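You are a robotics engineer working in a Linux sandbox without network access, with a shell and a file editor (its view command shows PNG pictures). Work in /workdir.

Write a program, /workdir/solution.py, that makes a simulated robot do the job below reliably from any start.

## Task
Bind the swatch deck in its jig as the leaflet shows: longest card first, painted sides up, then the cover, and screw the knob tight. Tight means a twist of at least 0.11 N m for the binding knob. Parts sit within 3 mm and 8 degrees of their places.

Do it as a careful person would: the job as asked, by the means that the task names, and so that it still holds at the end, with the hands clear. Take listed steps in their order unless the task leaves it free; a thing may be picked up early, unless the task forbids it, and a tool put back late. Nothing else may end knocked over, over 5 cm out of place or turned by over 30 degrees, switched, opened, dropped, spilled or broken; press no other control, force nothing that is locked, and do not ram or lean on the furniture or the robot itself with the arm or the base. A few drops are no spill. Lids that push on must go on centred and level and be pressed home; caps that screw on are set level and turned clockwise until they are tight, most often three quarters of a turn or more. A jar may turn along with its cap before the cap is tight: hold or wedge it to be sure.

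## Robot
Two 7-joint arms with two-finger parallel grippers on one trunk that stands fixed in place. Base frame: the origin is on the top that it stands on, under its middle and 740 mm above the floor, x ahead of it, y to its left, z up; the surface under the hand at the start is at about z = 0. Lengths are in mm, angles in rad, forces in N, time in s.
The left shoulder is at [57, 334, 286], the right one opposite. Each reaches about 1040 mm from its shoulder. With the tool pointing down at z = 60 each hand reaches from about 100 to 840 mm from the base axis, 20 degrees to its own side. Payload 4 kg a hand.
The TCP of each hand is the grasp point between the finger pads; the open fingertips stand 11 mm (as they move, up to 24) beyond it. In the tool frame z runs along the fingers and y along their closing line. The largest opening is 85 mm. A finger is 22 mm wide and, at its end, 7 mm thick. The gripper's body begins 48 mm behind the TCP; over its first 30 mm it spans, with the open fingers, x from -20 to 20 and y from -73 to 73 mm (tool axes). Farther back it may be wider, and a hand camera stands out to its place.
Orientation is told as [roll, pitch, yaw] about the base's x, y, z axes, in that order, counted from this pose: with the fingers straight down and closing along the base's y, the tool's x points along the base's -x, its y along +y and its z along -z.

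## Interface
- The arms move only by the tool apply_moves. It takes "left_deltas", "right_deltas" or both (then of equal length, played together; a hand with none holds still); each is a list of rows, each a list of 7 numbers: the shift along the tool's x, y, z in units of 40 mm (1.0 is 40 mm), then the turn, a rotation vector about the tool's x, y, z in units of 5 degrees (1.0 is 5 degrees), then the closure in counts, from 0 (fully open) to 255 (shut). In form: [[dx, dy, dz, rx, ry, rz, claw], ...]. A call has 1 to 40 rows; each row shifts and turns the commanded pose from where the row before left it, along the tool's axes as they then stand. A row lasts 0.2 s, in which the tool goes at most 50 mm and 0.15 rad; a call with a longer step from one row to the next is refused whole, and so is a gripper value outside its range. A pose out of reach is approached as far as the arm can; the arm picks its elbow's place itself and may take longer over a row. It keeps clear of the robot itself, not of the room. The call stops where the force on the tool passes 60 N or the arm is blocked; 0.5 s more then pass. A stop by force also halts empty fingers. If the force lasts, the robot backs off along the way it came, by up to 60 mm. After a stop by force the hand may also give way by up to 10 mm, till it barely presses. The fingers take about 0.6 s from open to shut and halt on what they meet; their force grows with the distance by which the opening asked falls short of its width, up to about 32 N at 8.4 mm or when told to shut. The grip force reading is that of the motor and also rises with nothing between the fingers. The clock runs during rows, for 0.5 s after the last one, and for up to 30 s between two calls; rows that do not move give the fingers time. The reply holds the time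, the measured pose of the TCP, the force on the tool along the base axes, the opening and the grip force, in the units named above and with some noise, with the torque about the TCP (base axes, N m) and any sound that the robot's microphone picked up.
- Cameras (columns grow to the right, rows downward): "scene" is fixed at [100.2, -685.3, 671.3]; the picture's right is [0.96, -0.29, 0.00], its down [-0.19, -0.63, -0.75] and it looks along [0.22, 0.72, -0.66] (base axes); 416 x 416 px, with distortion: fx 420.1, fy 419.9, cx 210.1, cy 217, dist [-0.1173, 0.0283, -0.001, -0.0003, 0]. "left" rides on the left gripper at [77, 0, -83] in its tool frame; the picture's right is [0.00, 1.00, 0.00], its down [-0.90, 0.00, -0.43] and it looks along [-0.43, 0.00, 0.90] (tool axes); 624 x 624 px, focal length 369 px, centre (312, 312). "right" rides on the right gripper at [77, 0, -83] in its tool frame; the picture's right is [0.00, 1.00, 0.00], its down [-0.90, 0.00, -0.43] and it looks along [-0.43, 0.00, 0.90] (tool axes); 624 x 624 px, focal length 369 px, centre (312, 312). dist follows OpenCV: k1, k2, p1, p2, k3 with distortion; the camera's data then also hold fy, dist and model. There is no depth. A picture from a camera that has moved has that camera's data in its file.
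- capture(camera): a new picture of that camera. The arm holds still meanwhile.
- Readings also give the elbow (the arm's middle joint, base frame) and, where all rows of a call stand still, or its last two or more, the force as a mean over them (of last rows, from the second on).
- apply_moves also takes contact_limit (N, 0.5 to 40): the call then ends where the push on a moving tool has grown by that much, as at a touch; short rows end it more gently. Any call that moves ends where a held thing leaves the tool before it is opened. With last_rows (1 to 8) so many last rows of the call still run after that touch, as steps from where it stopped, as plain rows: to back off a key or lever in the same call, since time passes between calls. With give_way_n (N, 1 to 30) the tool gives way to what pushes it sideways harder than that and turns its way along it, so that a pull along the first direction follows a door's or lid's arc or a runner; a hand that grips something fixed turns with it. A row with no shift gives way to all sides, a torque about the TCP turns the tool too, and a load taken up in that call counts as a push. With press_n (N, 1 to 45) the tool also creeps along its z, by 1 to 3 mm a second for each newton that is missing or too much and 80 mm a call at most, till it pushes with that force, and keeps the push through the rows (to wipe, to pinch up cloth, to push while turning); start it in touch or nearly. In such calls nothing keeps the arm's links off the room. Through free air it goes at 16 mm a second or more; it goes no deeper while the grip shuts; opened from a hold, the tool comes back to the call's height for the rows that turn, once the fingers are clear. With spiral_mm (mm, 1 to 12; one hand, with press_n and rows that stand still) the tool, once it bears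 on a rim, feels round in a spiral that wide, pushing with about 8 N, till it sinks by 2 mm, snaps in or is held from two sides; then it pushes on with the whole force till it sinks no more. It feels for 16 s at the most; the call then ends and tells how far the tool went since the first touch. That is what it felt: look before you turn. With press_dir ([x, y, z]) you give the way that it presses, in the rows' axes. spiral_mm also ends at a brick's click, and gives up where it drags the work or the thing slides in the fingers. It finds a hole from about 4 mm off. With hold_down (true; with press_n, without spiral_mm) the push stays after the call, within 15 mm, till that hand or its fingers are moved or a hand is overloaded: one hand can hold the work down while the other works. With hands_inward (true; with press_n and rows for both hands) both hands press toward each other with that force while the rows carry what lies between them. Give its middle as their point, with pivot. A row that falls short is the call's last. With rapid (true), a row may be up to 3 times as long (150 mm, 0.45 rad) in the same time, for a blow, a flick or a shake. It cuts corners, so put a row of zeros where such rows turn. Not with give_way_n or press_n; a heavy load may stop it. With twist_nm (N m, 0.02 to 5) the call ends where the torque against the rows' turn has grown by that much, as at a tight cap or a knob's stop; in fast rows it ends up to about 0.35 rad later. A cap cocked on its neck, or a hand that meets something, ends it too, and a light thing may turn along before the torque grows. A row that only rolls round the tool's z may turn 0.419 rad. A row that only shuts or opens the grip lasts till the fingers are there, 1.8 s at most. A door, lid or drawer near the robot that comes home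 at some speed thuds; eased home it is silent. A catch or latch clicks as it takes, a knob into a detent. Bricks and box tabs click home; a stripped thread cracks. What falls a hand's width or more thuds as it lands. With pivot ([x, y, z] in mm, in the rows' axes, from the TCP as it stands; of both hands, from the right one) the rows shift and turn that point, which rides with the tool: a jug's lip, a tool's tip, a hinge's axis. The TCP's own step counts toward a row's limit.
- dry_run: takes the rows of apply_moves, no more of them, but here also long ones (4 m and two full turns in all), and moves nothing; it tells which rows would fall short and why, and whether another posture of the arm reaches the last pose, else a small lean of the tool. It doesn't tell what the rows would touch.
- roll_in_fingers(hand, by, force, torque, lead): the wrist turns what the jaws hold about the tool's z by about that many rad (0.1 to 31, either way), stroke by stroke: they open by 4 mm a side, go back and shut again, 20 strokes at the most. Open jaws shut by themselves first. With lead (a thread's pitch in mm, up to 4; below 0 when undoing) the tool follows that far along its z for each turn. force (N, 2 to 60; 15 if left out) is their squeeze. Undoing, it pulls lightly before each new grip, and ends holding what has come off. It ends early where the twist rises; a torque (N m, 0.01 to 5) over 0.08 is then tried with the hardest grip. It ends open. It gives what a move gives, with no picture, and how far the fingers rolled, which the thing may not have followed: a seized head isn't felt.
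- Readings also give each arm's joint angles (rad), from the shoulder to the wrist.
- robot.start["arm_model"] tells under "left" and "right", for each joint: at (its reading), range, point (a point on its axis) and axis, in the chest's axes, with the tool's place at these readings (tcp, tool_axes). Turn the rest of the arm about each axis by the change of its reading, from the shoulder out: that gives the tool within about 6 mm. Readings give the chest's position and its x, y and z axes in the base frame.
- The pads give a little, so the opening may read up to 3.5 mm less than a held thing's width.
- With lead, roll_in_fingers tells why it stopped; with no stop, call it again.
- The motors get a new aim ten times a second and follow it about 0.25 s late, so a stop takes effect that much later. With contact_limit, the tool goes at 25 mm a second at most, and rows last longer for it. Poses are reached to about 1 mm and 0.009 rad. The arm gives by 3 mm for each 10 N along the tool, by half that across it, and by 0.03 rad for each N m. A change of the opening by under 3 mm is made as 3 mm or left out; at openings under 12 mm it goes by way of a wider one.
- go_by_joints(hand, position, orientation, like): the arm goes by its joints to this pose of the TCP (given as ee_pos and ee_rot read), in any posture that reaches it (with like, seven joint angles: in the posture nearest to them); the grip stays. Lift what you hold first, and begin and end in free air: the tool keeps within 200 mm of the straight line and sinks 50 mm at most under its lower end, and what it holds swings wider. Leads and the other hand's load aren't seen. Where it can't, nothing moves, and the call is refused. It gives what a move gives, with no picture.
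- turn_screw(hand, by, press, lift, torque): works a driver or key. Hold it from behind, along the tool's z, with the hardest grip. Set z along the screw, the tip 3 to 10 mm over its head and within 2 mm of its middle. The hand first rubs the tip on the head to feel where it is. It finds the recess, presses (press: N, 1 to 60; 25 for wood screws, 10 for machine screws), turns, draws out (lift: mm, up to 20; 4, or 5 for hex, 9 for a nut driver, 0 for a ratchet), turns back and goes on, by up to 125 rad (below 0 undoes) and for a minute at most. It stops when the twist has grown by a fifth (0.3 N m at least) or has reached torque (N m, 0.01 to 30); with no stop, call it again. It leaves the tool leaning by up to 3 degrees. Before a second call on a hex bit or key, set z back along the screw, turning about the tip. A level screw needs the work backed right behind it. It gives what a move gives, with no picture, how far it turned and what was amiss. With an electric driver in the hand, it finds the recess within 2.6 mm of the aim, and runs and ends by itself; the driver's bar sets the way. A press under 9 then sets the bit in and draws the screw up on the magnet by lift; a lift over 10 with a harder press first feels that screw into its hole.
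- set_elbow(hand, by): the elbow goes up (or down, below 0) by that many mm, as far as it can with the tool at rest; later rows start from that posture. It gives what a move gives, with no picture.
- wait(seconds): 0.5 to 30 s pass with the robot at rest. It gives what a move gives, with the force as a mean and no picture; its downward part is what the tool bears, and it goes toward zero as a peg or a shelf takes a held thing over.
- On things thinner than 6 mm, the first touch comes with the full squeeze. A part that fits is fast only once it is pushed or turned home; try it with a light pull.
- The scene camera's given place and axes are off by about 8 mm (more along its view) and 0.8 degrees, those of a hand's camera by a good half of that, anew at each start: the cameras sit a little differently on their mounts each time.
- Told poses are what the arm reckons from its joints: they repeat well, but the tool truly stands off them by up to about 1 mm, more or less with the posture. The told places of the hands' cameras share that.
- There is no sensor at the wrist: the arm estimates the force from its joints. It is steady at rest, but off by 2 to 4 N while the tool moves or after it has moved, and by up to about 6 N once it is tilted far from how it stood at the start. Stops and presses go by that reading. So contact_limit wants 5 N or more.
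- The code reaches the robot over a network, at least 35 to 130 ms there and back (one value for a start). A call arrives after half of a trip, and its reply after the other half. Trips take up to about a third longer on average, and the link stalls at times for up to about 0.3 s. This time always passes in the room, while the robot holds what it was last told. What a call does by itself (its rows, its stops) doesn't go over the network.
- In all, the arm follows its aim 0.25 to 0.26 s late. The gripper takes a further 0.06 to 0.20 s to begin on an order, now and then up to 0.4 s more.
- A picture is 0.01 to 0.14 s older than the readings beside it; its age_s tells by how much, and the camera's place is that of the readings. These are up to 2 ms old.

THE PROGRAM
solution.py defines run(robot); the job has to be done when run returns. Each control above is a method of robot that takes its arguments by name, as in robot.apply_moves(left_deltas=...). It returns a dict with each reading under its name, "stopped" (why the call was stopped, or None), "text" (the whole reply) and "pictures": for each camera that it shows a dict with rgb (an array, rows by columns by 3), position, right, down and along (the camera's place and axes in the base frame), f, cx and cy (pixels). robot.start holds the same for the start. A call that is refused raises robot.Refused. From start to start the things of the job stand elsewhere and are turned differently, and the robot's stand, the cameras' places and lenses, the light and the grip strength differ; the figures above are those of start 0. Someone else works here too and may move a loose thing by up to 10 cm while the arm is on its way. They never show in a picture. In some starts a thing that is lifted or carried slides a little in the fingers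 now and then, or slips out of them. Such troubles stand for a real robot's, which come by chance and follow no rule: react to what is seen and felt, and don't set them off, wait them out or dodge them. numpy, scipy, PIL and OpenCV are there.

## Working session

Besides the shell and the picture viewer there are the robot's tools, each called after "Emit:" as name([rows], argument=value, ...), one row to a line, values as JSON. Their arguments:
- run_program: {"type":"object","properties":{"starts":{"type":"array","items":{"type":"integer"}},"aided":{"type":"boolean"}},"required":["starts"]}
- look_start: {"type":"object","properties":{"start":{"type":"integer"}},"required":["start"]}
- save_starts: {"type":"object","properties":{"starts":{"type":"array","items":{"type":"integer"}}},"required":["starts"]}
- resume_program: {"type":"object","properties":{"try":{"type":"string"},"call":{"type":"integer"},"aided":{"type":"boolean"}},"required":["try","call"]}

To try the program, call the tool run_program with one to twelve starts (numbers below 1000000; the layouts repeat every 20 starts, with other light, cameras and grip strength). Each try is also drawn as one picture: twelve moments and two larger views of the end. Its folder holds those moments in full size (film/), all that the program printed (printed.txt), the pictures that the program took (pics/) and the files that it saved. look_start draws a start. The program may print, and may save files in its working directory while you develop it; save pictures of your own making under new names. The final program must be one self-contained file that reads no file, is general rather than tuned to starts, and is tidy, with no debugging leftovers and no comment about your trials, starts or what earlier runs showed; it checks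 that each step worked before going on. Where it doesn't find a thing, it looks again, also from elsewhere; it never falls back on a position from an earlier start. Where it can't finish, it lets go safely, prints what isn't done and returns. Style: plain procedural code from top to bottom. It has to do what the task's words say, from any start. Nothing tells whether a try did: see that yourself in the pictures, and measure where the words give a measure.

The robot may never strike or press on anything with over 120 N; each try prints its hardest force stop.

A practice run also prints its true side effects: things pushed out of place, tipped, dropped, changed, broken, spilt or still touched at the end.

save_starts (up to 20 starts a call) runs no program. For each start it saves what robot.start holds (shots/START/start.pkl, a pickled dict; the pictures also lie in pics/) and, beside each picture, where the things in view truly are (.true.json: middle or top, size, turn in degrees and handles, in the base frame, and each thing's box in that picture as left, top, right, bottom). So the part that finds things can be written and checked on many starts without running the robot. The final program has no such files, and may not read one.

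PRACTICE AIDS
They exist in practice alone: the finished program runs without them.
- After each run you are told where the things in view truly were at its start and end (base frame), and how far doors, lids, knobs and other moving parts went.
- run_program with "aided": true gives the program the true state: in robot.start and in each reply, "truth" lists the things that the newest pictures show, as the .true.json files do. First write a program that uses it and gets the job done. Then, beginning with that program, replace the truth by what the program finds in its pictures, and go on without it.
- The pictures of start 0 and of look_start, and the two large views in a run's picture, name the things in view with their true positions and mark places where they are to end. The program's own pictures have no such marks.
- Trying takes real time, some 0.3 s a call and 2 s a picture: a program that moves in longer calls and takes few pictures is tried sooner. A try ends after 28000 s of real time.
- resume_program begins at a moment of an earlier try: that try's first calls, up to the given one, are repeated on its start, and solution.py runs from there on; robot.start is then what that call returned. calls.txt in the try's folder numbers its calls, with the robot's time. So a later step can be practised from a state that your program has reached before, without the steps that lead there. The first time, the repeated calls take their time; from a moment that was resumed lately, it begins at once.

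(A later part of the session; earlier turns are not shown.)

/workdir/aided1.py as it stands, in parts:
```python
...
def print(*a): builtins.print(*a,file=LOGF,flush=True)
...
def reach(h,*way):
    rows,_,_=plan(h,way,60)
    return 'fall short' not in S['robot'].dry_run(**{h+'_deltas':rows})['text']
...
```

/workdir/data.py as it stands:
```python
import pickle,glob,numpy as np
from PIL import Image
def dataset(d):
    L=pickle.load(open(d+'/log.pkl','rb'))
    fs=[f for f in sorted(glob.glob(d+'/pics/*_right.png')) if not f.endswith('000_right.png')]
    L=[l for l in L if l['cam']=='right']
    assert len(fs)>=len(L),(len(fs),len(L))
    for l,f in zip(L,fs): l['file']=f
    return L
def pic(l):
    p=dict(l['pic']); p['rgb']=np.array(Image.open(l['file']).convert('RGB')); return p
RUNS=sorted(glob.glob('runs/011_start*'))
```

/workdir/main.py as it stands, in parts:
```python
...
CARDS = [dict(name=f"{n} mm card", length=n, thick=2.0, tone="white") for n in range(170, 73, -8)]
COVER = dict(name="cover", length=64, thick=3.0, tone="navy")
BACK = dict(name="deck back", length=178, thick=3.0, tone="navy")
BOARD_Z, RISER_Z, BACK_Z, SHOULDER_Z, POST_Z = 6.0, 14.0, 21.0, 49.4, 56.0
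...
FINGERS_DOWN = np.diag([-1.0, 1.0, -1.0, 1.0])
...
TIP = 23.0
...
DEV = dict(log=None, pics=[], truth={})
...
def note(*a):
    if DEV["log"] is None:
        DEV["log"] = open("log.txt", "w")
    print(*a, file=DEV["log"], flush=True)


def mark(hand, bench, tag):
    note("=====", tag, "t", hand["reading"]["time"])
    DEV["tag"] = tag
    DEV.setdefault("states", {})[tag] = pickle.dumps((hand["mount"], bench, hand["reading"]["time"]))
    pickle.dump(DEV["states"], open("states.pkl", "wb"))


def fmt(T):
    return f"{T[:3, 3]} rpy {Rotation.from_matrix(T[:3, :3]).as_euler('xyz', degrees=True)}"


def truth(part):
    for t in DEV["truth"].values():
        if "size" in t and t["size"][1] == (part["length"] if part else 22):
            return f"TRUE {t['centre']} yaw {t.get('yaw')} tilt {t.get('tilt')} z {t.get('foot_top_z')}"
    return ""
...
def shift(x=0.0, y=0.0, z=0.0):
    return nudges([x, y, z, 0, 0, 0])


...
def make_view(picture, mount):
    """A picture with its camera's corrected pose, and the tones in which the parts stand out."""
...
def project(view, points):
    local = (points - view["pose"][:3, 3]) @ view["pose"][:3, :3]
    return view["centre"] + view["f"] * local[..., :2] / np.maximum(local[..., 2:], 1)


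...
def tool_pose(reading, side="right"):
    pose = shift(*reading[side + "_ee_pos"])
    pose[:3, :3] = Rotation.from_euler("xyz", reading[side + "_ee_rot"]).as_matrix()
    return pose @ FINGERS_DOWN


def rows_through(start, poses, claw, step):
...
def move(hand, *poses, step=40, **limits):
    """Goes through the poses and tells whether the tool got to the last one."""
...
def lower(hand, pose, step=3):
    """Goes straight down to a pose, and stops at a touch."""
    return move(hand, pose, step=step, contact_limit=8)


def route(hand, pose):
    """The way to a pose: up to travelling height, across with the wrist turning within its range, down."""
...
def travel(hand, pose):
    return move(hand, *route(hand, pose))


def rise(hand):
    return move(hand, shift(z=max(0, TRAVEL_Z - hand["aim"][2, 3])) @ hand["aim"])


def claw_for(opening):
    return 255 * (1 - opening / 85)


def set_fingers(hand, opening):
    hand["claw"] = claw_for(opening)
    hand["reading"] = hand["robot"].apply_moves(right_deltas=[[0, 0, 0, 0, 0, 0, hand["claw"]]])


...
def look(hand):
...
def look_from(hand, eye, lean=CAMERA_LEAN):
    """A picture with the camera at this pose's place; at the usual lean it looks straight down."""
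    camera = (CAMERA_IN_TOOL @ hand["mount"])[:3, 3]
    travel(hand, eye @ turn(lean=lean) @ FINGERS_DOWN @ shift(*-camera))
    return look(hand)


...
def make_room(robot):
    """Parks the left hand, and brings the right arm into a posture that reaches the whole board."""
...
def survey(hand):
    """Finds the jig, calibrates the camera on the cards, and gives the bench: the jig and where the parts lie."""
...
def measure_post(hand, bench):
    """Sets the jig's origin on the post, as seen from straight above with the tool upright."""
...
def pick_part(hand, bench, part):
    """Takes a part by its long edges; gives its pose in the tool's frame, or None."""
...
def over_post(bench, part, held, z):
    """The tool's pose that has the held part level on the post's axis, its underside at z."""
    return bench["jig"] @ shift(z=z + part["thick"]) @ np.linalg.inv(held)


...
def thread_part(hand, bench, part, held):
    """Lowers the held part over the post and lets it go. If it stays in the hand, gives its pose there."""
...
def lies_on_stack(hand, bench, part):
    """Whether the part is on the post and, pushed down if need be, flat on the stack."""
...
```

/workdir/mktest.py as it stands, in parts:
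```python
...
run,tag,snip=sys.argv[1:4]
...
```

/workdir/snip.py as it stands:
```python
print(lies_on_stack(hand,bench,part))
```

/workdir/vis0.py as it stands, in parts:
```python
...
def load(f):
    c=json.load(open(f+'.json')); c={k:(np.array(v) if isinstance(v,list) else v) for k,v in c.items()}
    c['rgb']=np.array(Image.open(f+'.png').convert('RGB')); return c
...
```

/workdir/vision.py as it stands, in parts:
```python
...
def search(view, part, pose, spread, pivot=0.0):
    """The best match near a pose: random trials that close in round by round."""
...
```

```bash
cd /workdir && cut -c1-900 runs/017_start18/log.txt; grep -E "MOVE.*None" runs/016_start24/log.txt | cut -c1-200; grep -A8 "===== 146" runs/016_start24/log.txt | cut -c1-200
```

```text
  pic 0 t 180.6
stacked {31: np.float32(0.14891136), 49.4: np.float32(0.9997727)} TRUE [324.0, -57.0, 42.0] yaw -90.0 tilt 9 z [32.0, 53.0]
PRESS
pressed [354.6 -60.1  57.3] rpy [-180.     -0.23 -179.83] stopped in row 3 (right hand): it sank and bears again, or is held from two sides; the commanded pose is now the measured one time: 191.0
left_ee_pos: [400.5, 448.6, 319.9]
left_ee_rot: [0.0, 0.0, 0.0]
left_wrist_force: [0.3, 0.5, 0.1]
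left_mean force: [0.24, 0.52, 0.07]
left_torque: [-0.09, -0.02, 0.05]
left_gripper_width: 85.2
left_grasp_force: 0.1
left_joint angles: [-1.3, 0.391, -1.34, 1.649, 0.386, 1.41, 3.054]
left_elbow: [91.1, 481.7, 677.2]
right_ee_pos: [354.6, -60.1, 57.3]
right_ee_rot: [0.0, 0.004, 0.003]
right_wrist_force: [-0.7, -0.3, 1.6]
right_mean force: [-1.25, -0.01, 6.43]
right_torque: [-0.11, -0.1, 0.11]
right_gripper_width: 0.0
right_grasp_force: 13.8
right_joint angles: [0.173, 0.792, -0.855, 1.
  pic 1 t 194.5
stacked {31: np.float32(0.99013054), 49.4: np.float32(0.4314128)} TRUE [323.0, -57.0, 33.0] yaw -89.0 tilt 0 z [32.0, 34.0]
   MOVE [468.61 161.05 198.11] rpy [ 0.   25.21  0.  ] err [  0.7  -31.65   0.89] [-5.85 -0.    1.81] [-1.3, 0.0, 1.6] None
   MOVE [467.81 157.81 200.51] rpy [ 0.   25.21 -0.1 ] err [  0.13 -29.01  -0.37] [-2.55 -4.    1.17] [-0.9, -1.3, 2.7] None
===== 146 mm card
  pic 19 t 111.3
   MOVE [467.81 157.81 200.51] rpy [ 0.   25.21 -0.1 ] err [  0.13 -29.01  -0.37] [-2.55 -4.    1.17] [-0.9, -1.3, 2.7] None
  pic 20 t 115.5
  pic 21 t 119.3
lying [478.19 259.21  15.81] rpy [-0.    0.02 -0.06] score 1.00 share 1.00 TRUE [416.0, 259.0, 15.0] yaw -90.0 tilt 0 z [14.0, 16.0]
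grip 36.1 35.9 lean 0.0
  pic 22 t 128.1
held 0.2 [425.56  43.43  74.  ] rpy [ 2.33 -0.25 -0.08] change [-0.28  0.49  0.74] rpy [ 2.21 -0.04 -0.03] score 1.00 share 0.97 TRUE [364.0, 44.0, 73.0] yaw -90.0 tilt 2 z [71.0, 75.0]
```

```bash
cd /workdir && cp main.py main_v3.py
python3 - <<'EOF'
s=open('main.py').read()
s+='''

def run(robot):
    hand = make_room(robot)
    bench = survey(hand)
    measure_post(hand, bench)
    rng = np.random.default_rng(int(robot.start["pictures"]["scene"]["f"] * 1000))
    first = rng.integers(3)
    for k, part in enumerate(CARDS + [COVER]):
        try:
            if part["name"] not in bench["places"]:
                continue
            if k % 3 != first:
                mark(hand, bench, part["name"])
                held = pick_part(hand, bench, part)
                if held is not None:
                    thread_part(hand, bench, part, held)
                    set_fingers(hand, 42); rise(hand)
                    lies_on_stack(hand, bench, part)
                continue
            mark(hand, bench, part["name"])
            held = pick_part(hand, bench, part)
            if held is None:
                continue
            rows = rows_through(hand["aim"], route(hand, over_post(bench, part, held, POST_Z + 16)), 255, 40)
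            at = rng.integers(0, len(rows))
            rows = rows[:at + 1]
            for r in rows[max(0, at - 1):]:
                r[6] = claw_for(41)
            hand["reading"] = robot.apply_moves(right_deltas=rows)
            hand.update(aim=tool_pose(hand["reading"]), claw=0)
            spot = (hand["aim"] @ held @ shift(12 - part["length"] / 2))[:3, 3]
            look_from(hand, shift(min(spot[0], bench["jig"][0, 3]), spot[1], 260))
            note("DROP", spot - bench["jig"][:3, 3], truth(part))
        except NotDone as e:
            note("skip", e)
'''
open('solution.py','w').write(s)
EOF
```

```text
(no output)
```

Emit:
run_program(starts=[25,26,27,28,29], aided=true)

```text
start 25: the program ran to its end; ended at 297 s after 270 calls; force stops 0; side effects: none; picture: runs/018_start25/film.png
truly, at the start (base frame, mm): umber swatch card middle [404.0, 27.0, 15.0], turned -90.0 degrees; sienna swatch card middle [304.0, -207.0, 15.0], turned -90.0 degrees; sap swatch card middle [412.0, -339.0, 15.0], turned -90.0 degrees; leaf swatch card middle [416.0, 159.0, 15.0], turned -90.0 degrees; viridian swatch card middle [420.0, -141.0, 15.0], turned -90.0 degrees; cerulean swatch card middle [424.0, -273.0, 15.0], turned -90.0 degrees; ultramarine swatch card middle [284.0, 93.0, 15.0], turned -90.0 degrees; violet swatch card middle [432.0, 93.0, 15.0], turned -90.0 degrees; rose swatch card middle [276.0, -273.0, 15.0], turned -90.0 degrees; alizarin swatch card middle [272.0, -141.0, 15.0], turned -90.0 degrees; burnt orange swatch card middle [268.0, 159.0, 15.0], turned -90.0 degrees; gold swatch card middle [264.0, -339.0, 15.0], turned -90.0 degrees; lemon swatch card middle [452.0, -207.0, 15.0], turned -90.0 degrees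; deck cover middle [257.0, 27.0, 16.0], turned -90.0 degrees; binding knob middle [479.0, -57.0, 15.0], turned 90.0 degrees; swatch leaflet middle [620.0, -80.0, 133.0], turned -90.0 degrees
truly, at the end (base frame, mm): umber swatch card middle [352.0, -57.0, 23.0], turned -90.0 degrees; sienna swatch card middle [356.0, -57.0, 25.0], turned -90.0 degrees; sap swatch card middle [387.0, -204.0, 16.0], turned -90.0 degrees; leaf swatch card middle [365.0, -57.0, 27.0], turned -90.0 degrees; viridian swatch card middle [368.0, -58.0, 29.0], turned -89.0 degrees; cerulean swatch card middle [396.0, -164.0, 12.0], turned -91.0 degrees; ultramarine swatch card middle [376.0, -57.0, 31.0], turned -90.0 degrees; violet swatch card middle [380.0, -57.0, 33.0], turned -90.0 degrees; rose swatch card middle [276.0, -273.0, 15.0], turned -90.0 degrees; alizarin swatch card middle [389.0, -58.0, 35.0], turned -90.0 degrees; burnt orange swatch card middle [392.0, -58.0, 37.0], turned -90.0 degrees; gold swatch card middle [355.0, -147.0, 18.0], turned -90.0 degrees; lemon swatch card middle [452.0, -207.0, 15.0], turned -90.0 degrees; deck cover middle [405.0, -57.0, 39.0], turned -90.0 degrees; binding knob middle [479.0, -57.0, 15.0], turned 90.0 degrees; deck back middle [348.0, -57.0, 37.0], turned -90.0 degrees

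start 26: the program ran to its end; ended at 310 s after 273 calls; force stops 0; side effects: none; picture: runs/018_start26/film.png
truly, at the start (base frame, mm): umber swatch card middle [354.0, -23.0, 15.0], turned -90.0 degrees; sienna swatch card middle [254.0, -257.0, 15.0], turned -90.0 degrees; sap swatch card middle [362.0, -389.0, 15.0], turned -90.0 degrees; leaf swatch card middle [366.0, 109.0, 15.0], turned -90.0 degrees; viridian swatch card middle [370.0, -191.0, 15.0], turned -90.0 degrees; cerulean swatch card middle [374.0, -323.0, 15.0], turned -90.0 degrees; ultramarine swatch card middle [234.0, 43.0, 15.0], turned -90.0 degrees; violet swatch card middle [382.0, 43.0, 15.0], turned -90.0 degrees; rose swatch card middle [226.0, -323.0, 15.0], turned -90.0 degrees; alizarin swatch card middle [222.0, -191.0, 15.0], turned -90.0 degrees; burnt orange swatch card middle [218.0, 109.0, 15.0], turned -90.0 degrees; gold swatch card middle [214.0, -389.0, 15.0], turned -90.0 degrees; lemon swatch card middle [402.0, -257.0, 15.0], turned -90.0 degrees; deck cover middle [207.0, -23.0, 16.0], turned -90.0 degrees; binding knob middle [421.0, -136.0, 15.0], turned -30.0 degrees; swatch leaflet middle [570.0, -130.0, 133.0], turned -90.0 degrees
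truly, at the end (base frame, mm): umber swatch card middle [302.0, -107.0, 23.0], turned -90.0 degrees; sienna swatch card middle [291.0, -152.0, 7.0], turned -90.0 degrees; sap swatch card middle [310.0, -107.0, 25.0], turned -90.0 degrees; leaf swatch card middle [366.0, 109.0, 15.0], turned -90.0 degrees; viridian swatch card middle [369.0, -190.0, 15.0], turned -90.0 degrees; cerulean swatch card middle [322.0, -107.0, 27.0], turned -90.0 degrees; ultramarine swatch card middle [326.0, -108.0, 29.0], turned -90.0 degrees; violet swatch card middle [345.0, -63.0, 13.0], turned -88.0 degrees; rose swatch card middle [335.0, -107.0, 31.0], turned -90.0 degrees; alizarin swatch card middle [339.0, -107.0, 33.0], turned -90.0 degrees; burnt orange swatch card middle [328.0, -52.0, 12.0], turned -89.0 degrees; gold swatch card middle [347.0, -107.0, 35.0], turned -90.0 degrees; lemon swatch card middle [351.0, -107.0, 37.0], turned -90.0 degrees; deck cover middle [286.0, -59.0, 16.0], turned -94.0 degrees; binding knob middle [421.0, -136.0, 15.0], turned -30.0 degrees; deck back middle [299.0, -107.0, 37.0], turned -90.0 degrees

start 27: the program ran to its end; ended at 388 s after 373 calls; force stops 0; side effects: none; picture: runs/018_start27/film.png
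truly, at the start (base frame, mm): umber swatch card middle [404.0, 77.0, 15.0], turned -90.0 degrees; sienna swatch card middle [304.0, -157.0, 15.0], turned -90.0 degrees; sap swatch card middle [412.0, -289.0, 15.0], turned -90.0 degrees; leaf swatch card middle [416.0, 209.0, 15.0], turned -90.0 degrees; viridian swatch card middle [420.0, -91.0, 15.0], turned -90.0 degrees; cerulean swatch card middle [424.0, -223.0, 15.0], turned -90.0 degrees; ultramarine swatch card middle [284.0, 143.0, 15.0], turned -90.0 degrees; violet swatch card middle [432.0, 143.0, 15.0], turned -90.0 degrees; rose swatch card middle [276.0, -223.0, 15.0], turned -90.0 degrees; alizarin swatch card middle [272.0, -91.0, 15.0], turned -90.0 degrees; burnt orange swatch card middle [268.0, 209.0, 15.0], turned -90.0 degrees; gold swatch card middle [264.0, -289.0, 15.0], turned -90.0 degrees; lemon swatch card middle [452.0, -157.0, 15.0], turned -90.0 degrees; deck cover middle [257.0, 77.0, 16.0], turned -90.0 degrees; binding knob middle [479.0, -7.0, 15.0], turned 90.0 degrees; blue t-shirt middle [334.0, 375.0, 24.0], its own corners (two of the hem, then the upper outer ends) [[341.0, 345.0, 1.0], [353.0, 367.0, 1.0], [310.0, 424.0, 1.0], [414.0, 359.0, 7.0]], the middle of its top edge [273.0, 374.0, 10.0], 23% lying open
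truly, at the end (base frame, mm): umber swatch card middle [352.0, -8.0, 23.0], turned -88.0 degrees; sienna swatch card middle [304.0, -158.0, 15.0], turned -90.0 degrees; sap swatch card middle [360.0, -7.0, 25.0], turned -90.0 degrees; leaf swatch card middle [364.0, -9.0, 27.0], turned -88.0 degrees; viridian swatch card middle [380.0, -20.0, 46.0], turned -101.0 degrees; cerulean swatch card middle [373.0, -4.0, 44.0], turned -97.0 degrees; ultramarine swatch card middle [376.0, -4.0, 46.0], turned -97.0 degrees; violet swatch card middle [432.0, 142.0, 15.0], turned -90.0 degrees; rose swatch card middle [365.0, 22.0, 33.0], turned -138.0 degrees; alizarin swatch card middle [368.0, 67.0, 23.0], turned -141.0 degrees; burnt orange swatch card middle [368.0, 53.0, 18.0], turned -89.0 degrees; gold swatch card middle [371.0, 103.0, 12.0], turned -100.0 degrees; lemon swatch card middle [399.0, -5.0, 54.0], turned -92.0 degrees; deck cover middle [256.0, 76.0, 16.0], turned -90.0 degrees; binding knob middle [479.0, -7.0, 15.0], turned 90.0 degrees; deck back middle [348.0, -8.0, 37.0], turned -89.0 degrees

start 28: the program ran to its end; ended at 369 s after 341 calls; force stops 0; side effects: none; picture: runs/018_start28/film.png
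truly, at the start (base frame, mm): umber swatch card middle [354.0, 27.0, 15.0], turned -90.0 degrees; sienna swatch card middle [254.0, -207.0, 15.0], turned -90.0 degrees; sap swatch card middle [362.0, -339.0, 15.0], turned -90.0 degrees; leaf swatch card middle [366.0, 159.0, 15.0], turned -90.0 degrees; viridian swatch card middle [370.0, -141.0, 15.0], turned -90.0 degrees; cerulean swatch card middle [374.0, -273.0, 15.0], turned -90.0 degrees; ultramarine swatch card middle [234.0, 93.0, 15.0], turned -90.0 degrees; violet swatch card middle [382.0, 93.0, 15.0], turned -90.0 degrees; rose swatch card middle [226.0, -273.0, 15.0], turned -90.0 degrees; alizarin swatch card middle [222.0, -141.0, 15.0], turned -90.0 degrees; burnt orange swatch card middle [218.0, 159.0, 15.0], turned -90.0 degrees; gold swatch card middle [214.0, -339.0, 15.0], turned -90.0 degrees; lemon swatch card middle [402.0, -207.0, 15.0], turned -90.0 degrees; deck cover middle [207.0, 27.0, 16.0], turned -90.0 degrees; binding knob middle [429.0, -57.0, 15.0], turned 90.0 degrees; swatch leaflet middle [573.0, -83.0, 133.0], turned -91.0 degrees
truly, at the end (base frame, mm): umber swatch card middle [302.0, -57.0, 23.0], turned -90.0 degrees; sienna swatch card middle [286.0, -101.0, 7.0], turned -92.0 degrees; sap swatch card middle [310.0, -57.0, 25.0], turned -90.0 degrees; leaf swatch card middle [314.0, -57.0, 27.0], turned -90.0 degrees; viridian swatch card middle [370.0, -131.0, 24.0], turned 179.0 degrees; cerulean swatch card middle [323.0, -57.0, 29.0], turned -90.0 degrees; ultramarine swatch card middle [327.0, -57.0, 31.0], turned -91.0 degrees; violet swatch card middle [325.0, -43.0, 46.0], turned -90.0 degrees; rose swatch card middle [327.0, -52.0, 48.0], turned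 -94.0 degrees; alizarin swatch card middle [332.0, -55.0, 51.0], turned -92.0 degrees; burnt orange swatch card middle [232.0, 133.0, 11.0], turned -90.0 degrees; gold swatch card middle [345.0, -56.0, 57.0], turned -91.0 degrees; lemon swatch card middle [352.0, -57.0, 60.0], turned -91.0 degrees; deck cover middle [206.0, 26.0, 16.0], turned -91.0 degrees; binding knob middle [429.0, -57.0, 15.0], turned 90.0 degrees; deck back middle [299.0, -57.0, 37.0], turned -90.0 degrees

start 29: the program ran to its end; ended at 341 s after 331 calls; force stops 0; side effects: none; picture: runs/018_start29/film.png
truly, at the start (base frame, mm): umber swatch card middle [354.0, 27.0, 15.0], turned -90.0 degrees; sienna swatch card middle [254.0, -207.0, 15.0], turned -90.0 degrees; sap swatch card middle [362.0, -339.0, 15.0], turned -90.0 degrees; leaf swatch card middle [366.0, 159.0, 15.0], turned -90.0 degrees; viridian swatch card middle [370.0, -141.0, 15.0], turned -90.0 degrees; cerulean swatch card middle [374.0, -273.0, 15.0], turned -90.0 degrees; ultramarine swatch card middle [234.0, 93.0, 15.0], turned -90.0 degrees; violet swatch card middle [382.0, 93.0, 15.0], turned -90.0 degrees; rose swatch card middle [226.0, -273.0, 15.0], turned -90.0 degrees; alizarin swatch card middle [222.0, -141.0, 15.0], turned -90.0 degrees; burnt orange swatch card middle [218.0, 159.0, 15.0], turned -90.0 degrees; gold swatch card middle [214.0, -339.0, 15.0], turned -90.0 degrees; lemon swatch card middle [402.0, -207.0, 15.0], turned -90.0 degrees; deck cover middle [207.0, 27.0, 16.0], turned -90.0 degrees; binding knob middle [433.0, -21.0, 15.0], turned 104.0 degrees; swatch leaflet middle [574.0, -54.0, 133.0], turned -90.0 degrees
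truly, at the end (base frame, mm): umber swatch card middle [345.0, 4.0, 11.0], turned -90.0 degrees; sienna swatch card middle [306.0, -57.0, 23.0], turned -90.0 degrees; sap swatch card middle [310.0, -56.0, 25.0], turned -90.0 degrees; leaf swatch card middle [339.0, 45.0, 12.0], turned -90.0 degrees; viridian swatch card middle [319.0, -57.0, 27.0], turned -90.0 degrees; cerulean swatch card middle [323.0, -57.0, 29.0], turned -90.0 degrees; ultramarine swatch card middle [312.0, -44.0, 43.0], turned -93.0 degrees; violet swatch card middle [325.0, -58.0, 47.0], turned -89.0 degrees; rose swatch card middle [329.0, -59.0, 50.0], turned -88.0 degrees; alizarin swatch card middle [223.0, -141.0, 15.0], turned -88.0 degrees; burnt orange swatch card middle [339.0, -58.0, 54.0], turned -88.0 degrees; gold swatch card middle [214.0, -339.0, 15.0], turned -90.0 degrees; lemon swatch card middle [402.0, -207.0, 15.0], turned -90.0 degrees; deck cover middle [350.0, -60.0, 59.0], turned -87.0 degrees; binding knob middle [433.0, -21.0, 15.0], turned 104.0 degrees; deck back middle [299.0, -57.0, 37.0], turned -90.0 degrees
```

```bash
cd /workdir
python3 - <<'EOF'
from data import *
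import cv2, re, main as M
t=[];D=[]
for r in sorted(glob.glob('runs/018_start*')):
    L=dataset(r)
    for l in open(r+'/log.txt'):
        if l.startswith('  pic'): i=int(l.split()[1])
        if l.startswith('DROP'):
            v=M.make_view(pic(L[i]),L[i]['mount'])
            c=np.array(eval(re.search(r'TRUE (\[.*?\])',l).group(1)))
            u=np.clip(M.project(v,c).astype(int),150,474)
            im=pic(L[i])['rgb'][u[1]-150:u[1]+150,u[0]-120:u[0]+120].copy()
            cv2.putText(im,f"{len(t)} {L[i]['tag'][:5]} t{re.search(r'tilt (.*?) ',l).group(1)} {l.split('z ')[-1].strip()}",(2,12),0,0.42,(255,0,0),1)
            t.append(im); D.append((r,L[i],l))
pickle.dump(D,open('drops.pkl','wb'))
while len(t)%8: t.append(t[0]*0)
Image.fromarray(np.vstack([np.hstack(t[k:k+8]) for k in range(0,len(t),8)])).save('m.png')
EOF
```

```text
(no output)
```

View /workdir/m.png

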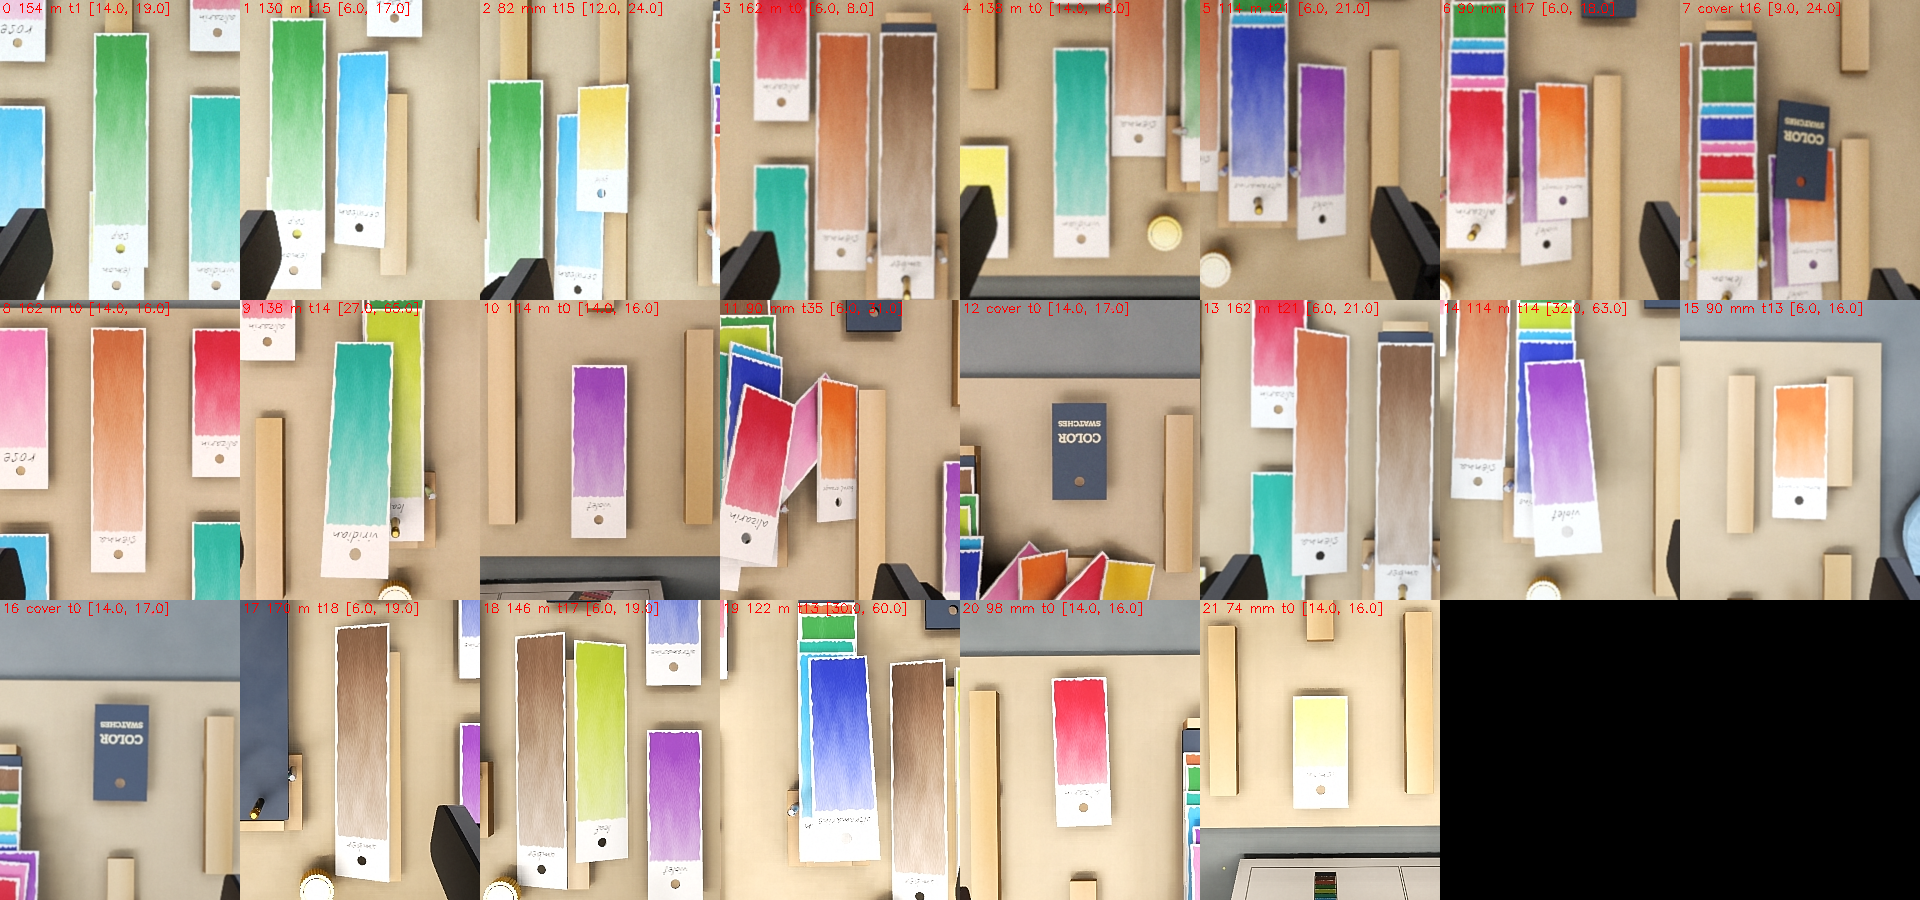

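```bash
cd /workdir
python3 - <<'EOF'
import pickle,re
D=pickle.load(open('drops.pkl','rb'))
for k,(r,l,line) in enumerate(D):
    n=int(re.search(r'(\d+)_right',l['file']).group(1))
    print(k,r[5:],'call',n,l['tag'],line.split('TRUE')[1].strip())
EOF
cat > snip.py <<'EOF'
look(hand)
t=[t for t in DEV["truth"].values() if "size" in t and t["size"][1]==part["length"]][0]
print(truth(part))
c=np.array(t["centre"]); side=1
riser_y=bench["jig"][1,3]+84
start=shift(c[0],c[1]+side*7,18+TIP)@FINGERS_DOWN
hand["claw"]=255
travel(hand,shift(z=8)@start)
lower(hand,shift(z=-12)@start,step=2)
print(fmt(hand["aim"]),hand["reading"]["right_wrist_force"])
move(hand,shift(y=riser_y-c[1])@hand["aim"],step=1.5,press_n=4)
print(fmt(hand["aim"]),hand["reading"]["right_ee_pos"],hand["reading"]["right_wrist_force"],hand["reading"]["stopped"])
hand["aim"]=tool_pose(hand["reading"])
rise(hand); hand["claw"]=0
look_from(hand,shift(c[0],c[1],240))
print(truth(part),truth(BACK),riser_y)
EOF
python3 mktest.py 018_start29 "170 mm card" snip.py
```

```text
0 018_start25 call 94 154 mm card [387.0, -204.0, 16.0] yaw -90.0 tilt 1 z [14.0, 19.0]
1 018_start25 call 159 130 mm card [396.0, -163.0, 12.0] yaw -91.0 tilt 15 z [6.0, 17.0]
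2 018_start25 call 277 82 mm card [355.0, -147.0, 18.0] yaw -91.0 tilt 15 z [12.0, 24.0]
3 018_start26 call 71 162 mm card [291.0, -152.0, 7.0] yaw -90.0 tilt 0 z [6.0, 8.0]
4 018_start26 call 110 138 mm card [369.0, -190.0, 15.0] yaw -90.0 tilt 0 z [14.0, 16.0]
5 018_start26 call 181 114 mm card [345.0, -65.0, 13.0] yaw -90.0 tilt 21 z [6.0, 21.0]
6 018_start26 call 245 90 mm card [328.0, -53.0, 12.0] yaw -89.0 tilt 17 z [6.0, 18.0]
7 018_start26 call 307 cover [286.0, -59.0, 16.0] yaw -94.0 tilt 16 z [9.0, 24.0]
8 018_start27 call 68 162 mm card [304.0, -158.0, 15.0] yaw -90.0 tilt 0 z [14.0, 16.0]
9 018_start27 call 135 138 mm card [380.0, -28.0, 46.0] yaw -91.0 tilt 14 z [27.0, 65.0]
10 018_start27 call 230 114 mm card [432.0, 142.0, 15.0] yaw -90.0 tilt 0 z [14.0, 16.0]
11 018_start27 call 322 90 mm card [369.0, 53.0, 19.0] yaw -89.0 tilt 35 z [6.0, 31.0]
12 018_start27 call 414 cover [256.0, 76.0, 16.0] yaw -90.0 tilt 0 z [14.0, 17.0]
13 018_start28 call 69 162 mm card [287.0, -113.0, 13.0] yaw -90.0 tilt 21 z [6.0, 21.0]
14 018_start28 call 195 114 mm card [334.0, -48.0, 47.0] yaw -86.0 tilt 14 z [32.0, 63.0]
15 018_start28 call 290 90 mm card [232.0, 133.0, 11.0] yaw -90.0 tilt 13 z [6.0, 16.0]
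16 018_start28 call 380 cover [206.0, 26.0, 16.0] yaw -91.0 tilt 0 z [14.0, 17.0]
17 018_start29 call 42 170 mm card [344.0, 10.0, 13.0] yaw -90.0 tilt 18 z [6.0, 19.0]
18 018_start29 call 108 146 mm card [339.0, 45.0, 12.0] yaw -90.0 tilt 17 z [6.0, 19.0]
19 018_start29 call 173 122 mm card [321.0, -49.0, 45.0] yaw -88.0 tilt 13 z [30.0, 60.0]
20 018_start29 call 268 98 mm card [223.0, -141.0, 15.0] yaw -88.0 tilt 0 z [14.0, 16.0]
21 018_start29 call 330 74 mm card [402.0, -207.0, 15.0] yaw -90.0 tilt 0 z [14.0, 16.0]
call ['22']
```

Emit:
resume_program(try="018_start29", call=42, aided=true)

```text
start 29: the program ran to its end; ended at 73 s after 10 calls; force stops 0; side effects: none; picture: runs/019_start29/film.png
truly, at the start (base frame, mm): umber swatch card middle [354.0, 27.0, 15.0], turned -90.0 degrees; sienna swatch card middle [254.0, -207.0, 15.0], turned -90.0 degrees; sap swatch card middle [362.0, -339.0, 15.0], turned -90.0 degrees; leaf swatch card middle [366.0, 159.0, 15.0], turned -90.0 degrees; viridian swatch card middle [370.0, -141.0, 15.0], turned -90.0 degrees; cerulean swatch card middle [374.0, -273.0, 15.0], turned -90.0 degrees; ultramarine swatch card middle [234.0, 93.0, 15.0], turned -90.0 degrees; violet swatch card middle [382.0, 93.0, 15.0], turned -90.0 degrees; rose swatch card middle [226.0, -273.0, 15.0], turned -90.0 degrees; alizarin swatch card middle [222.0, -141.0, 15.0], turned -90.0 degrees; burnt orange swatch card middle [218.0, 159.0, 15.0], turned -90.0 degrees; gold swatch card middle [214.0, -339.0, 15.0], turned -90.0 degrees; lemon swatch card middle [402.0, -207.0, 15.0], turned -90.0 degrees; deck cover middle [207.0, 27.0, 16.0], turned -90.0 degrees; binding knob middle [433.0, -21.0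, 15.0], turned 104.0 degrees; swatch leaflet middle [574.0, -54.0, 133.0], turned -90.0 degrees
truly, at the end (base frame, mm): umber swatch card middle [344.0, 9.0, 12.0], turned -90.0 degrees; sienna swatch card middle [344.0, 40.0, 14.0], turned -90.0 degrees; sap swatch card middle [362.0, -339.0, 15.0], turned -90.0 degrees; leaf swatch card middle [366.0, 159.0, 15.0], turned -90.0 degrees; viridian swatch card middle [370.0, -141.0, 15.0], turned -90.0 degrees; cerulean swatch card middle [374.0, -273.0, 15.0], turned -90.0 degrees; ultramarine swatch card middle [234.0, 93.0, 15.0], turned -90.0 degrees; violet swatch card middle [382.0, 93.0, 15.0], turned -90.0 degrees; rose swatch card middle [226.0, -273.0, 15.0], turned -90.0 degrees; alizarin swatch card middle [222.0, -141.0, 15.0], turned -90.0 degrees; burnt orange swatch card middle [218.0, 159.0, 15.0], turned -90.0 degrees; gold swatch card middle [214.0, -339.0, 15.0], turned -90.0 degrees; lemon swatch card middle [402.0, -207.0, 15.0], turned -90.0 degrees; deck cover middle [207.0, 27.0, 16.0], turned -90.0 degrees; binding knob middle [433.0, -21.0, 15.0], turned 104.0 degrees; deck back middle [298.0, -57.0, 37.0], turned -90.0 degrees
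TRUE [344.0, 10.0, 13.0] yaw -90.0 tilt 18 z [6.0, 19.0]
[343.5  17.7  36.9] rpy [179.89  -0.11 180.  ] [1.1, 0.9, 3.2]
[343.56  34.61  36.98] rpy [179.93  -0.09 179.98] [343.8, 33.1, 37.3] [-0.2, -4.1, 3.7] None
TRUE [344.0, 9.0, 12.0] yaw -90.0 tilt 17 z [6.0, 18.0] TRUE [298.0, -57.0, 37.0] yaw -90.0 tilt 0 z [18.0, 56.0] 27.2914614537711
```

```bash
cd /workdir && python3 - <<'EOF'
import pickle,re,glob
k=0
for r in sorted(glob.glob('runs/018_start*')):
    calls=[l.split() for l in open(r+'/calls.txt') if l[0].isdigit()]
    for l in open(r+'/log.txt'):
        if l.startswith('  pic'): t=float(l.split()[3])
        if l.startswith('====='): tag=l[6:].split(' t ')[0]
        if l.startswith('DROP'):
            print(k,r[5:],[c[0] for c in calls if c[3]=='capture' and float(c[1])>=t-0.05][0],tag,end=' | '); k+=1
EOF
```

```text
0 018_start25 79 154 mm card | 1 018_start25 136 130 mm card | 2 018_start25 244 82 mm card | 3 018_start26 59 162 mm card | 4 018_start26 93 138 mm card | 5 018_start26 156 114 mm card | 6 018_start26 215 90 mm card | 7 018_start26 273 cover | 8 018_start27 57 162 mm card | 9 018_start27 114 138 mm card | 10 018_start27 200 114 mm card | 11 018_start27 286 90 mm card | 12 018_start27 373 cover | 13 018_start28 57 162 mm card | 14 018_start28 167 114 mm card | 15 018_start28 255 90 mm card | 16 018_start28 341 cover | 17 018_start29 35 170 mm card | 18 018_start29 91 146 mm card | 19 018_start29 148 122 mm card | 20 018_start29 236 98 mm card | 21 018_start29 294 74 mm card | 
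```

Emit:
resume_program(try="018_start29", call=35, aided=true)

```text
start 29: the program ran to its end; ended at 65 s after 10 calls; force stops 0; side effects: none; picture: runs/020_start29/film.png
truly, at the start (base frame, mm): umber swatch card middle [354.0, 27.0, 15.0], turned -90.0 degrees; sienna swatch card middle [254.0, -207.0, 15.0], turned -90.0 degrees; sap swatch card middle [362.0, -339.0, 15.0], turned -90.0 degrees; leaf swatch card middle [366.0, 159.0, 15.0], turned -90.0 degrees; viridian swatch card middle [370.0, -141.0, 15.0], turned -90.0 degrees; cerulean swatch card middle [374.0, -273.0, 15.0], turned -90.0 degrees; ultramarine swatch card middle [234.0, 93.0, 15.0], turned -90.0 degrees; violet swatch card middle [382.0, 93.0, 15.0], turned -90.0 degrees; rose swatch card middle [226.0, -273.0, 15.0], turned -90.0 degrees; alizarin swatch card middle [222.0, -141.0, 15.0], turned -90.0 degrees; burnt orange swatch card middle [218.0, 159.0, 15.0], turned -90.0 degrees; gold swatch card middle [214.0, -339.0, 15.0], turned -90.0 degrees; lemon swatch card middle [402.0, -207.0, 15.0], turned -90.0 degrees; deck cover middle [207.0, 27.0, 16.0], turned -90.0 degrees; binding knob middle [433.0, -21.0, 15.0], turned 104.0 degrees; swatch leaflet middle [574.0, -54.0, 133.0], turned -90.0 degrees
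truly, at the end (base frame, mm): umber swatch card middle [345.0, 16.0, 14.0], turned -90.0 degrees; sienna swatch card middle [254.0, -207.0, 15.0], turned -90.0 degrees; sap swatch card middle [362.0, -339.0, 15.0], turned -90.0 degrees; leaf swatch card middle [366.0, 159.0, 15.0], turned -90.0 degrees; viridian swatch card middle [370.0, -141.0, 15.0], turned -90.0 degrees; cerulean swatch card middle [374.0, -273.0, 15.0], turned -90.0 degrees; ultramarine swatch card middle [234.0, 93.0, 15.0], turned -90.0 degrees; violet swatch card middle [382.0, 93.0, 15.0], turned -90.0 degrees; rose swatch card middle [226.0, -273.0, 15.0], turned -90.0 degrees; alizarin swatch card middle [222.0, -141.0, 15.0], turned -90.0 degrees; burnt orange swatch card middle [218.0, 159.0, 15.0], turned -90.0 degrees; gold swatch card middle [214.0, -339.0, 15.0], turned -90.0 degrees; lemon swatch card middle [402.0, -207.0, 15.0], turned -90.0 degrees; deck cover middle [207.0, 27.0, 16.0], turned -90.0 degrees; binding knob middle [433.0, -21.0, 15.0], turned 104.0 degrees; deck back middle [298.0, -57.0, 37.0], turned -90.0 degrees
TRUE [344.0, 10.0, 13.0] yaw -90.0 tilt 18 z [6.0, 19.0]
[343.6  17.4  39.9] rpy [-179.89   -0.29  179.89] [-0.4, -0.9, 3.7]
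[343.6   34.53  39.86] rpy [-179.89   -0.29  179.89] [343.6, 33.9, 39.7] [0.6, -2.4, 5.0] None
TRUE [345.0, 16.0, 14.0] yaw -90.0 tilt 23 z [6.0, 22.0] TRUE [298.0, -57.0, 37.0] yaw -90.0 tilt 0 z [18.0, 56.0] 27.2914614537711
```

```bash
cd /workdir
cat > snip.py <<'EOF'
look(hand)
t=[t for t in DEV["truth"].values() if "size" in t and t["size"][1]==part["length"]][0]
c=np.array(t["centre"])
riser_y=bench["jig"][1,3]+84
low=c[1]-17.5
start=shift(c[0],low-2.5+27.5,6+19.9)@FINGERS_DOWN
hand["claw"]=claw_for(55)
travel(hand,shift(z=20)@start)
lower(hand,shift(z=-3)@start,step=2)
print(fmt(hand["aim"]),hand["reading"]["right_wrist_force"],hand["reading"]["right_gripper_width"])
move(hand,shift(y=riser_y-18-low+2.5,z=0.6)@hand["aim"],step=2)
print(fmt(hand["aim"]),hand["reading"]["right_ee_pos"],hand["reading"]["right_wrist_force"],hand["reading"]["stopped"])
rise(hand); hand["claw"]=0
look_from(hand,shift(c[0],c[1],240))
print(truth(part),truth(BACK),riser_y)
EOF
python3 mktest.py 018_start29 "170 mm card" snip.py
```

```text
call ['22']
```

Emit:
resume_program(try="018_start29", call=35, aided=true)

```text
start 29: the program ran to its end; ended at 65 s after 10 calls; force stops 0; side effects: none; picture: runs/021_start29/film.png
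truly, at the start (base frame, mm): umber swatch card middle [354.0, 27.0, 15.0], turned -90.0 degrees; sienna swatch card middle [254.0, -207.0, 15.0], turned -90.0 degrees; sap swatch card middle [362.0, -339.0, 15.0], turned -90.0 degrees; leaf swatch card middle [366.0, 159.0, 15.0], turned -90.0 degrees; viridian swatch card middle [370.0, -141.0, 15.0], turned -90.0 degrees; cerulean swatch card middle [374.0, -273.0, 15.0], turned -90.0 degrees; ultramarine swatch card middle [234.0, 93.0, 15.0], turned -90.0 degrees; violet swatch card middle [382.0, 93.0, 15.0], turned -90.0 degrees; rose swatch card middle [226.0, -273.0, 15.0], turned -90.0 degrees; alizarin swatch card middle [222.0, -141.0, 15.0], turned -90.0 degrees; burnt orange swatch card middle [218.0, 159.0, 15.0], turned -90.0 degrees; gold swatch card middle [214.0, -339.0, 15.0], turned -90.0 degrees; lemon swatch card middle [402.0, -207.0, 15.0], turned -90.0 degrees; deck cover middle [207.0, 27.0, 16.0], turned -90.0 degrees; binding knob middle [433.0, -21.0, 15.0], turned 104.0 degrees; swatch leaflet middle [574.0, -54.0, 133.0], turned -90.0 degrees
truly, at the end (base frame, mm): umber swatch card middle [344.0, 20.0, 15.0], turned -90.0 degrees; sienna swatch card middle [254.0, -207.0, 15.0], turned -90.0 degrees; sap swatch card middle [362.0, -339.0, 15.0], turned -90.0 degrees; leaf swatch card middle [366.0, 159.0, 15.0], turned -90.0 degrees; viridian swatch card middle [370.0, -141.0, 15.0], turned -90.0 degrees; cerulean swatch card middle [374.0, -273.0, 15.0], turned -90.0 degrees; ultramarine swatch card middle [234.0, 93.0, 15.0], turned -90.0 degrees; violet swatch card middle [382.0, 93.0, 15.0], turned -90.0 degrees; rose swatch card middle [226.0, -273.0, 15.0], turned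 -90.0 degrees; alizarin swatch card middle [222.0, -141.0, 15.0], turned -90.0 degrees; burnt orange swatch card middle [218.0, 159.0, 15.0], turned -90.0 degrees; gold swatch card middle [214.0, -339.0, 15.0], turned -90.0 degrees; lemon swatch card middle [402.0, -207.0, 15.0], turned -90.0 degrees; deck cover middle [207.0, 27.0, 16.0], turned -90.0 degrees; binding knob middle [433.0, -21.0, 15.0], turned 104.0 degrees; deck back middle [298.0, -57.0, 37.0], turned -90.0 degrees
[343.98  17.46  23.5 ] rpy [-179.98   -0.02  179.98] [-0.6, -1.3, 8.9] 55.4
[344.1  32.7  26. ] rpy [-179.2    -0.17  179.77] [344.1, 32.7, 26.0] [0.5, -8.2, 7.6] None
TRUE [344.0, 20.0, 15.0] yaw -90.0 tilt 0 z [14.0, 16.0] TRUE [298.0, -57.0, 37.0] yaw -90.0 tilt 0 z [18.0, 56.0] 27.2914614537711
```

```bash
cd /workdir && cat > snip.py <<'EOF'
look(hand)
t=[t for t in DEV["truth"].values() if "size" in t and t["size"][1]==part["length"]][0]
c=np.array(t["centre"])
start=shift(c[0],c[1],6+22.2)@FINGERS_DOWN
hand["claw"]=claw_for(41)
travel(hand,shift(z=20)@start)
lower(hand,shift(z=-3)@start,step=2)
print(fmt(hand["aim"]),hand["reading"]["right_wrist_force"],hand["reading"]["right_gripper_width"])
set_fingers(hand,0)
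print(hand["reading"]["right_ee_pos"],hand["reading"]["right_wrist_force"],hand["reading"]["right_gripper_width"],hand["reading"]["right_grasp_force"])
rise(hand); look(hand)
print(truth(part),hand["reading"]["right_gripper_width"])
move(hand,shift(y=100)@hand["aim"],hand["aim"]); look(hand)
print(truth(part),hand["reading"]["right_gripper_width"])
EOF
python3 mktest.py 018_start26 "162 mm card" snip.py
```

```text
call ['45']
```

Emit:
resume_program(try="018_start26", call=59, aided=true)

```text
start 26: the program ran to its end; ended at 98 s after 12 calls; force stops 0; side effects: none; picture: runs/022_start26/film.png
truly, at the start (base frame, mm): umber swatch card middle [354.0, -23.0, 15.0], turned -90.0 degrees; sienna swatch card middle [254.0, -257.0, 15.0], turned -90.0 degrees; sap swatch card middle [362.0, -389.0, 15.0], turned -90.0 degrees; leaf swatch card middle [366.0, 109.0, 15.0], turned -90.0 degrees; viridian swatch card middle [370.0, -191.0, 15.0], turned -90.0 degrees; cerulean swatch card middle [374.0, -323.0, 15.0], turned -90.0 degrees; ultramarine swatch card middle [234.0, 43.0, 15.0], turned -90.0 degrees; violet swatch card middle [382.0, 43.0, 15.0], turned -90.0 degrees; rose swatch card middle [226.0, -323.0, 15.0], turned -90.0 degrees; alizarin swatch card middle [222.0, -191.0, 15.0], turned -90.0 degrees; burnt orange swatch card middle [218.0, 109.0, 15.0], turned -90.0 degrees; gold swatch card middle [214.0, -389.0, 15.0], turned -90.0 degrees; lemon swatch card middle [402.0, -257.0, 15.0], turned -90.0 degrees; deck cover middle [207.0, -23.0, 16.0], turned -90.0 degrees; binding knob middle [421.0, -136.0, 15.0], turned -30.0 degrees; swatch leaflet middle [570.0, -130.0, 133.0], turned -90.0 degrees
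truly, at the end (base frame, mm): umber swatch card middle [302.0, -110.0, 23.0], turned -87.0 degrees; sienna swatch card middle [291.0, -152.0, 7.0], turned -90.0 degrees; sap swatch card middle [362.0, -389.0, 15.0], turned -90.0 degrees; leaf swatch card middle [366.0, 109.0, 15.0], turned -90.0 degrees; viridian swatch card middle [370.0, -191.0, 15.0], turned -90.0 degrees; cerulean swatch card middle [374.0, -323.0, 15.0], turned -90.0 degrees; ultramarine swatch card middle [234.0, 43.0, 15.0], turned -90.0 degrees; violet swatch card middle [382.0, 43.0, 15.0], turned -90.0 degrees; rose swatch card middle [226.0, -323.0, 15.0], turned -90.0 degrees; alizarin swatch card middle [222.0, -191.0, 15.0], turned -90.0 degrees; burnt orange swatch card middle [218.0, 109.0, 15.0], turned -90.0 degrees; gold swatch card middle [214.0, -389.0, 15.0], turned -90.0 degrees; lemon swatch card middle [402.0, -257.0, 15.0], turned -90.0 degrees; deck cover middle [207.0, -23.0, 16.0], turned -90.0 degrees; binding knob middle [421.0, -136.0, 15.0], turned -30.0 degrees; deck back middle [298.0, -109.0, 37.0], turned -89.0 degrees
[ 290.6 -152.3   40.8] rpy [180.     0.   179.77] [1.4, 0.1, 1.8] 41.2
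[290.6, -152.3, 40.7] [-0.4, 1.7, 0.6] 0.0 16.8
TRUE [291.0, -152.0, 7.0] yaw -90.0 tilt 0 z [6.0, 8.0] 0.0
TRUE [291.0, -152.0, 7.0] yaw -90.0 tilt 0 z [6.0, 8.0] 0.0
```

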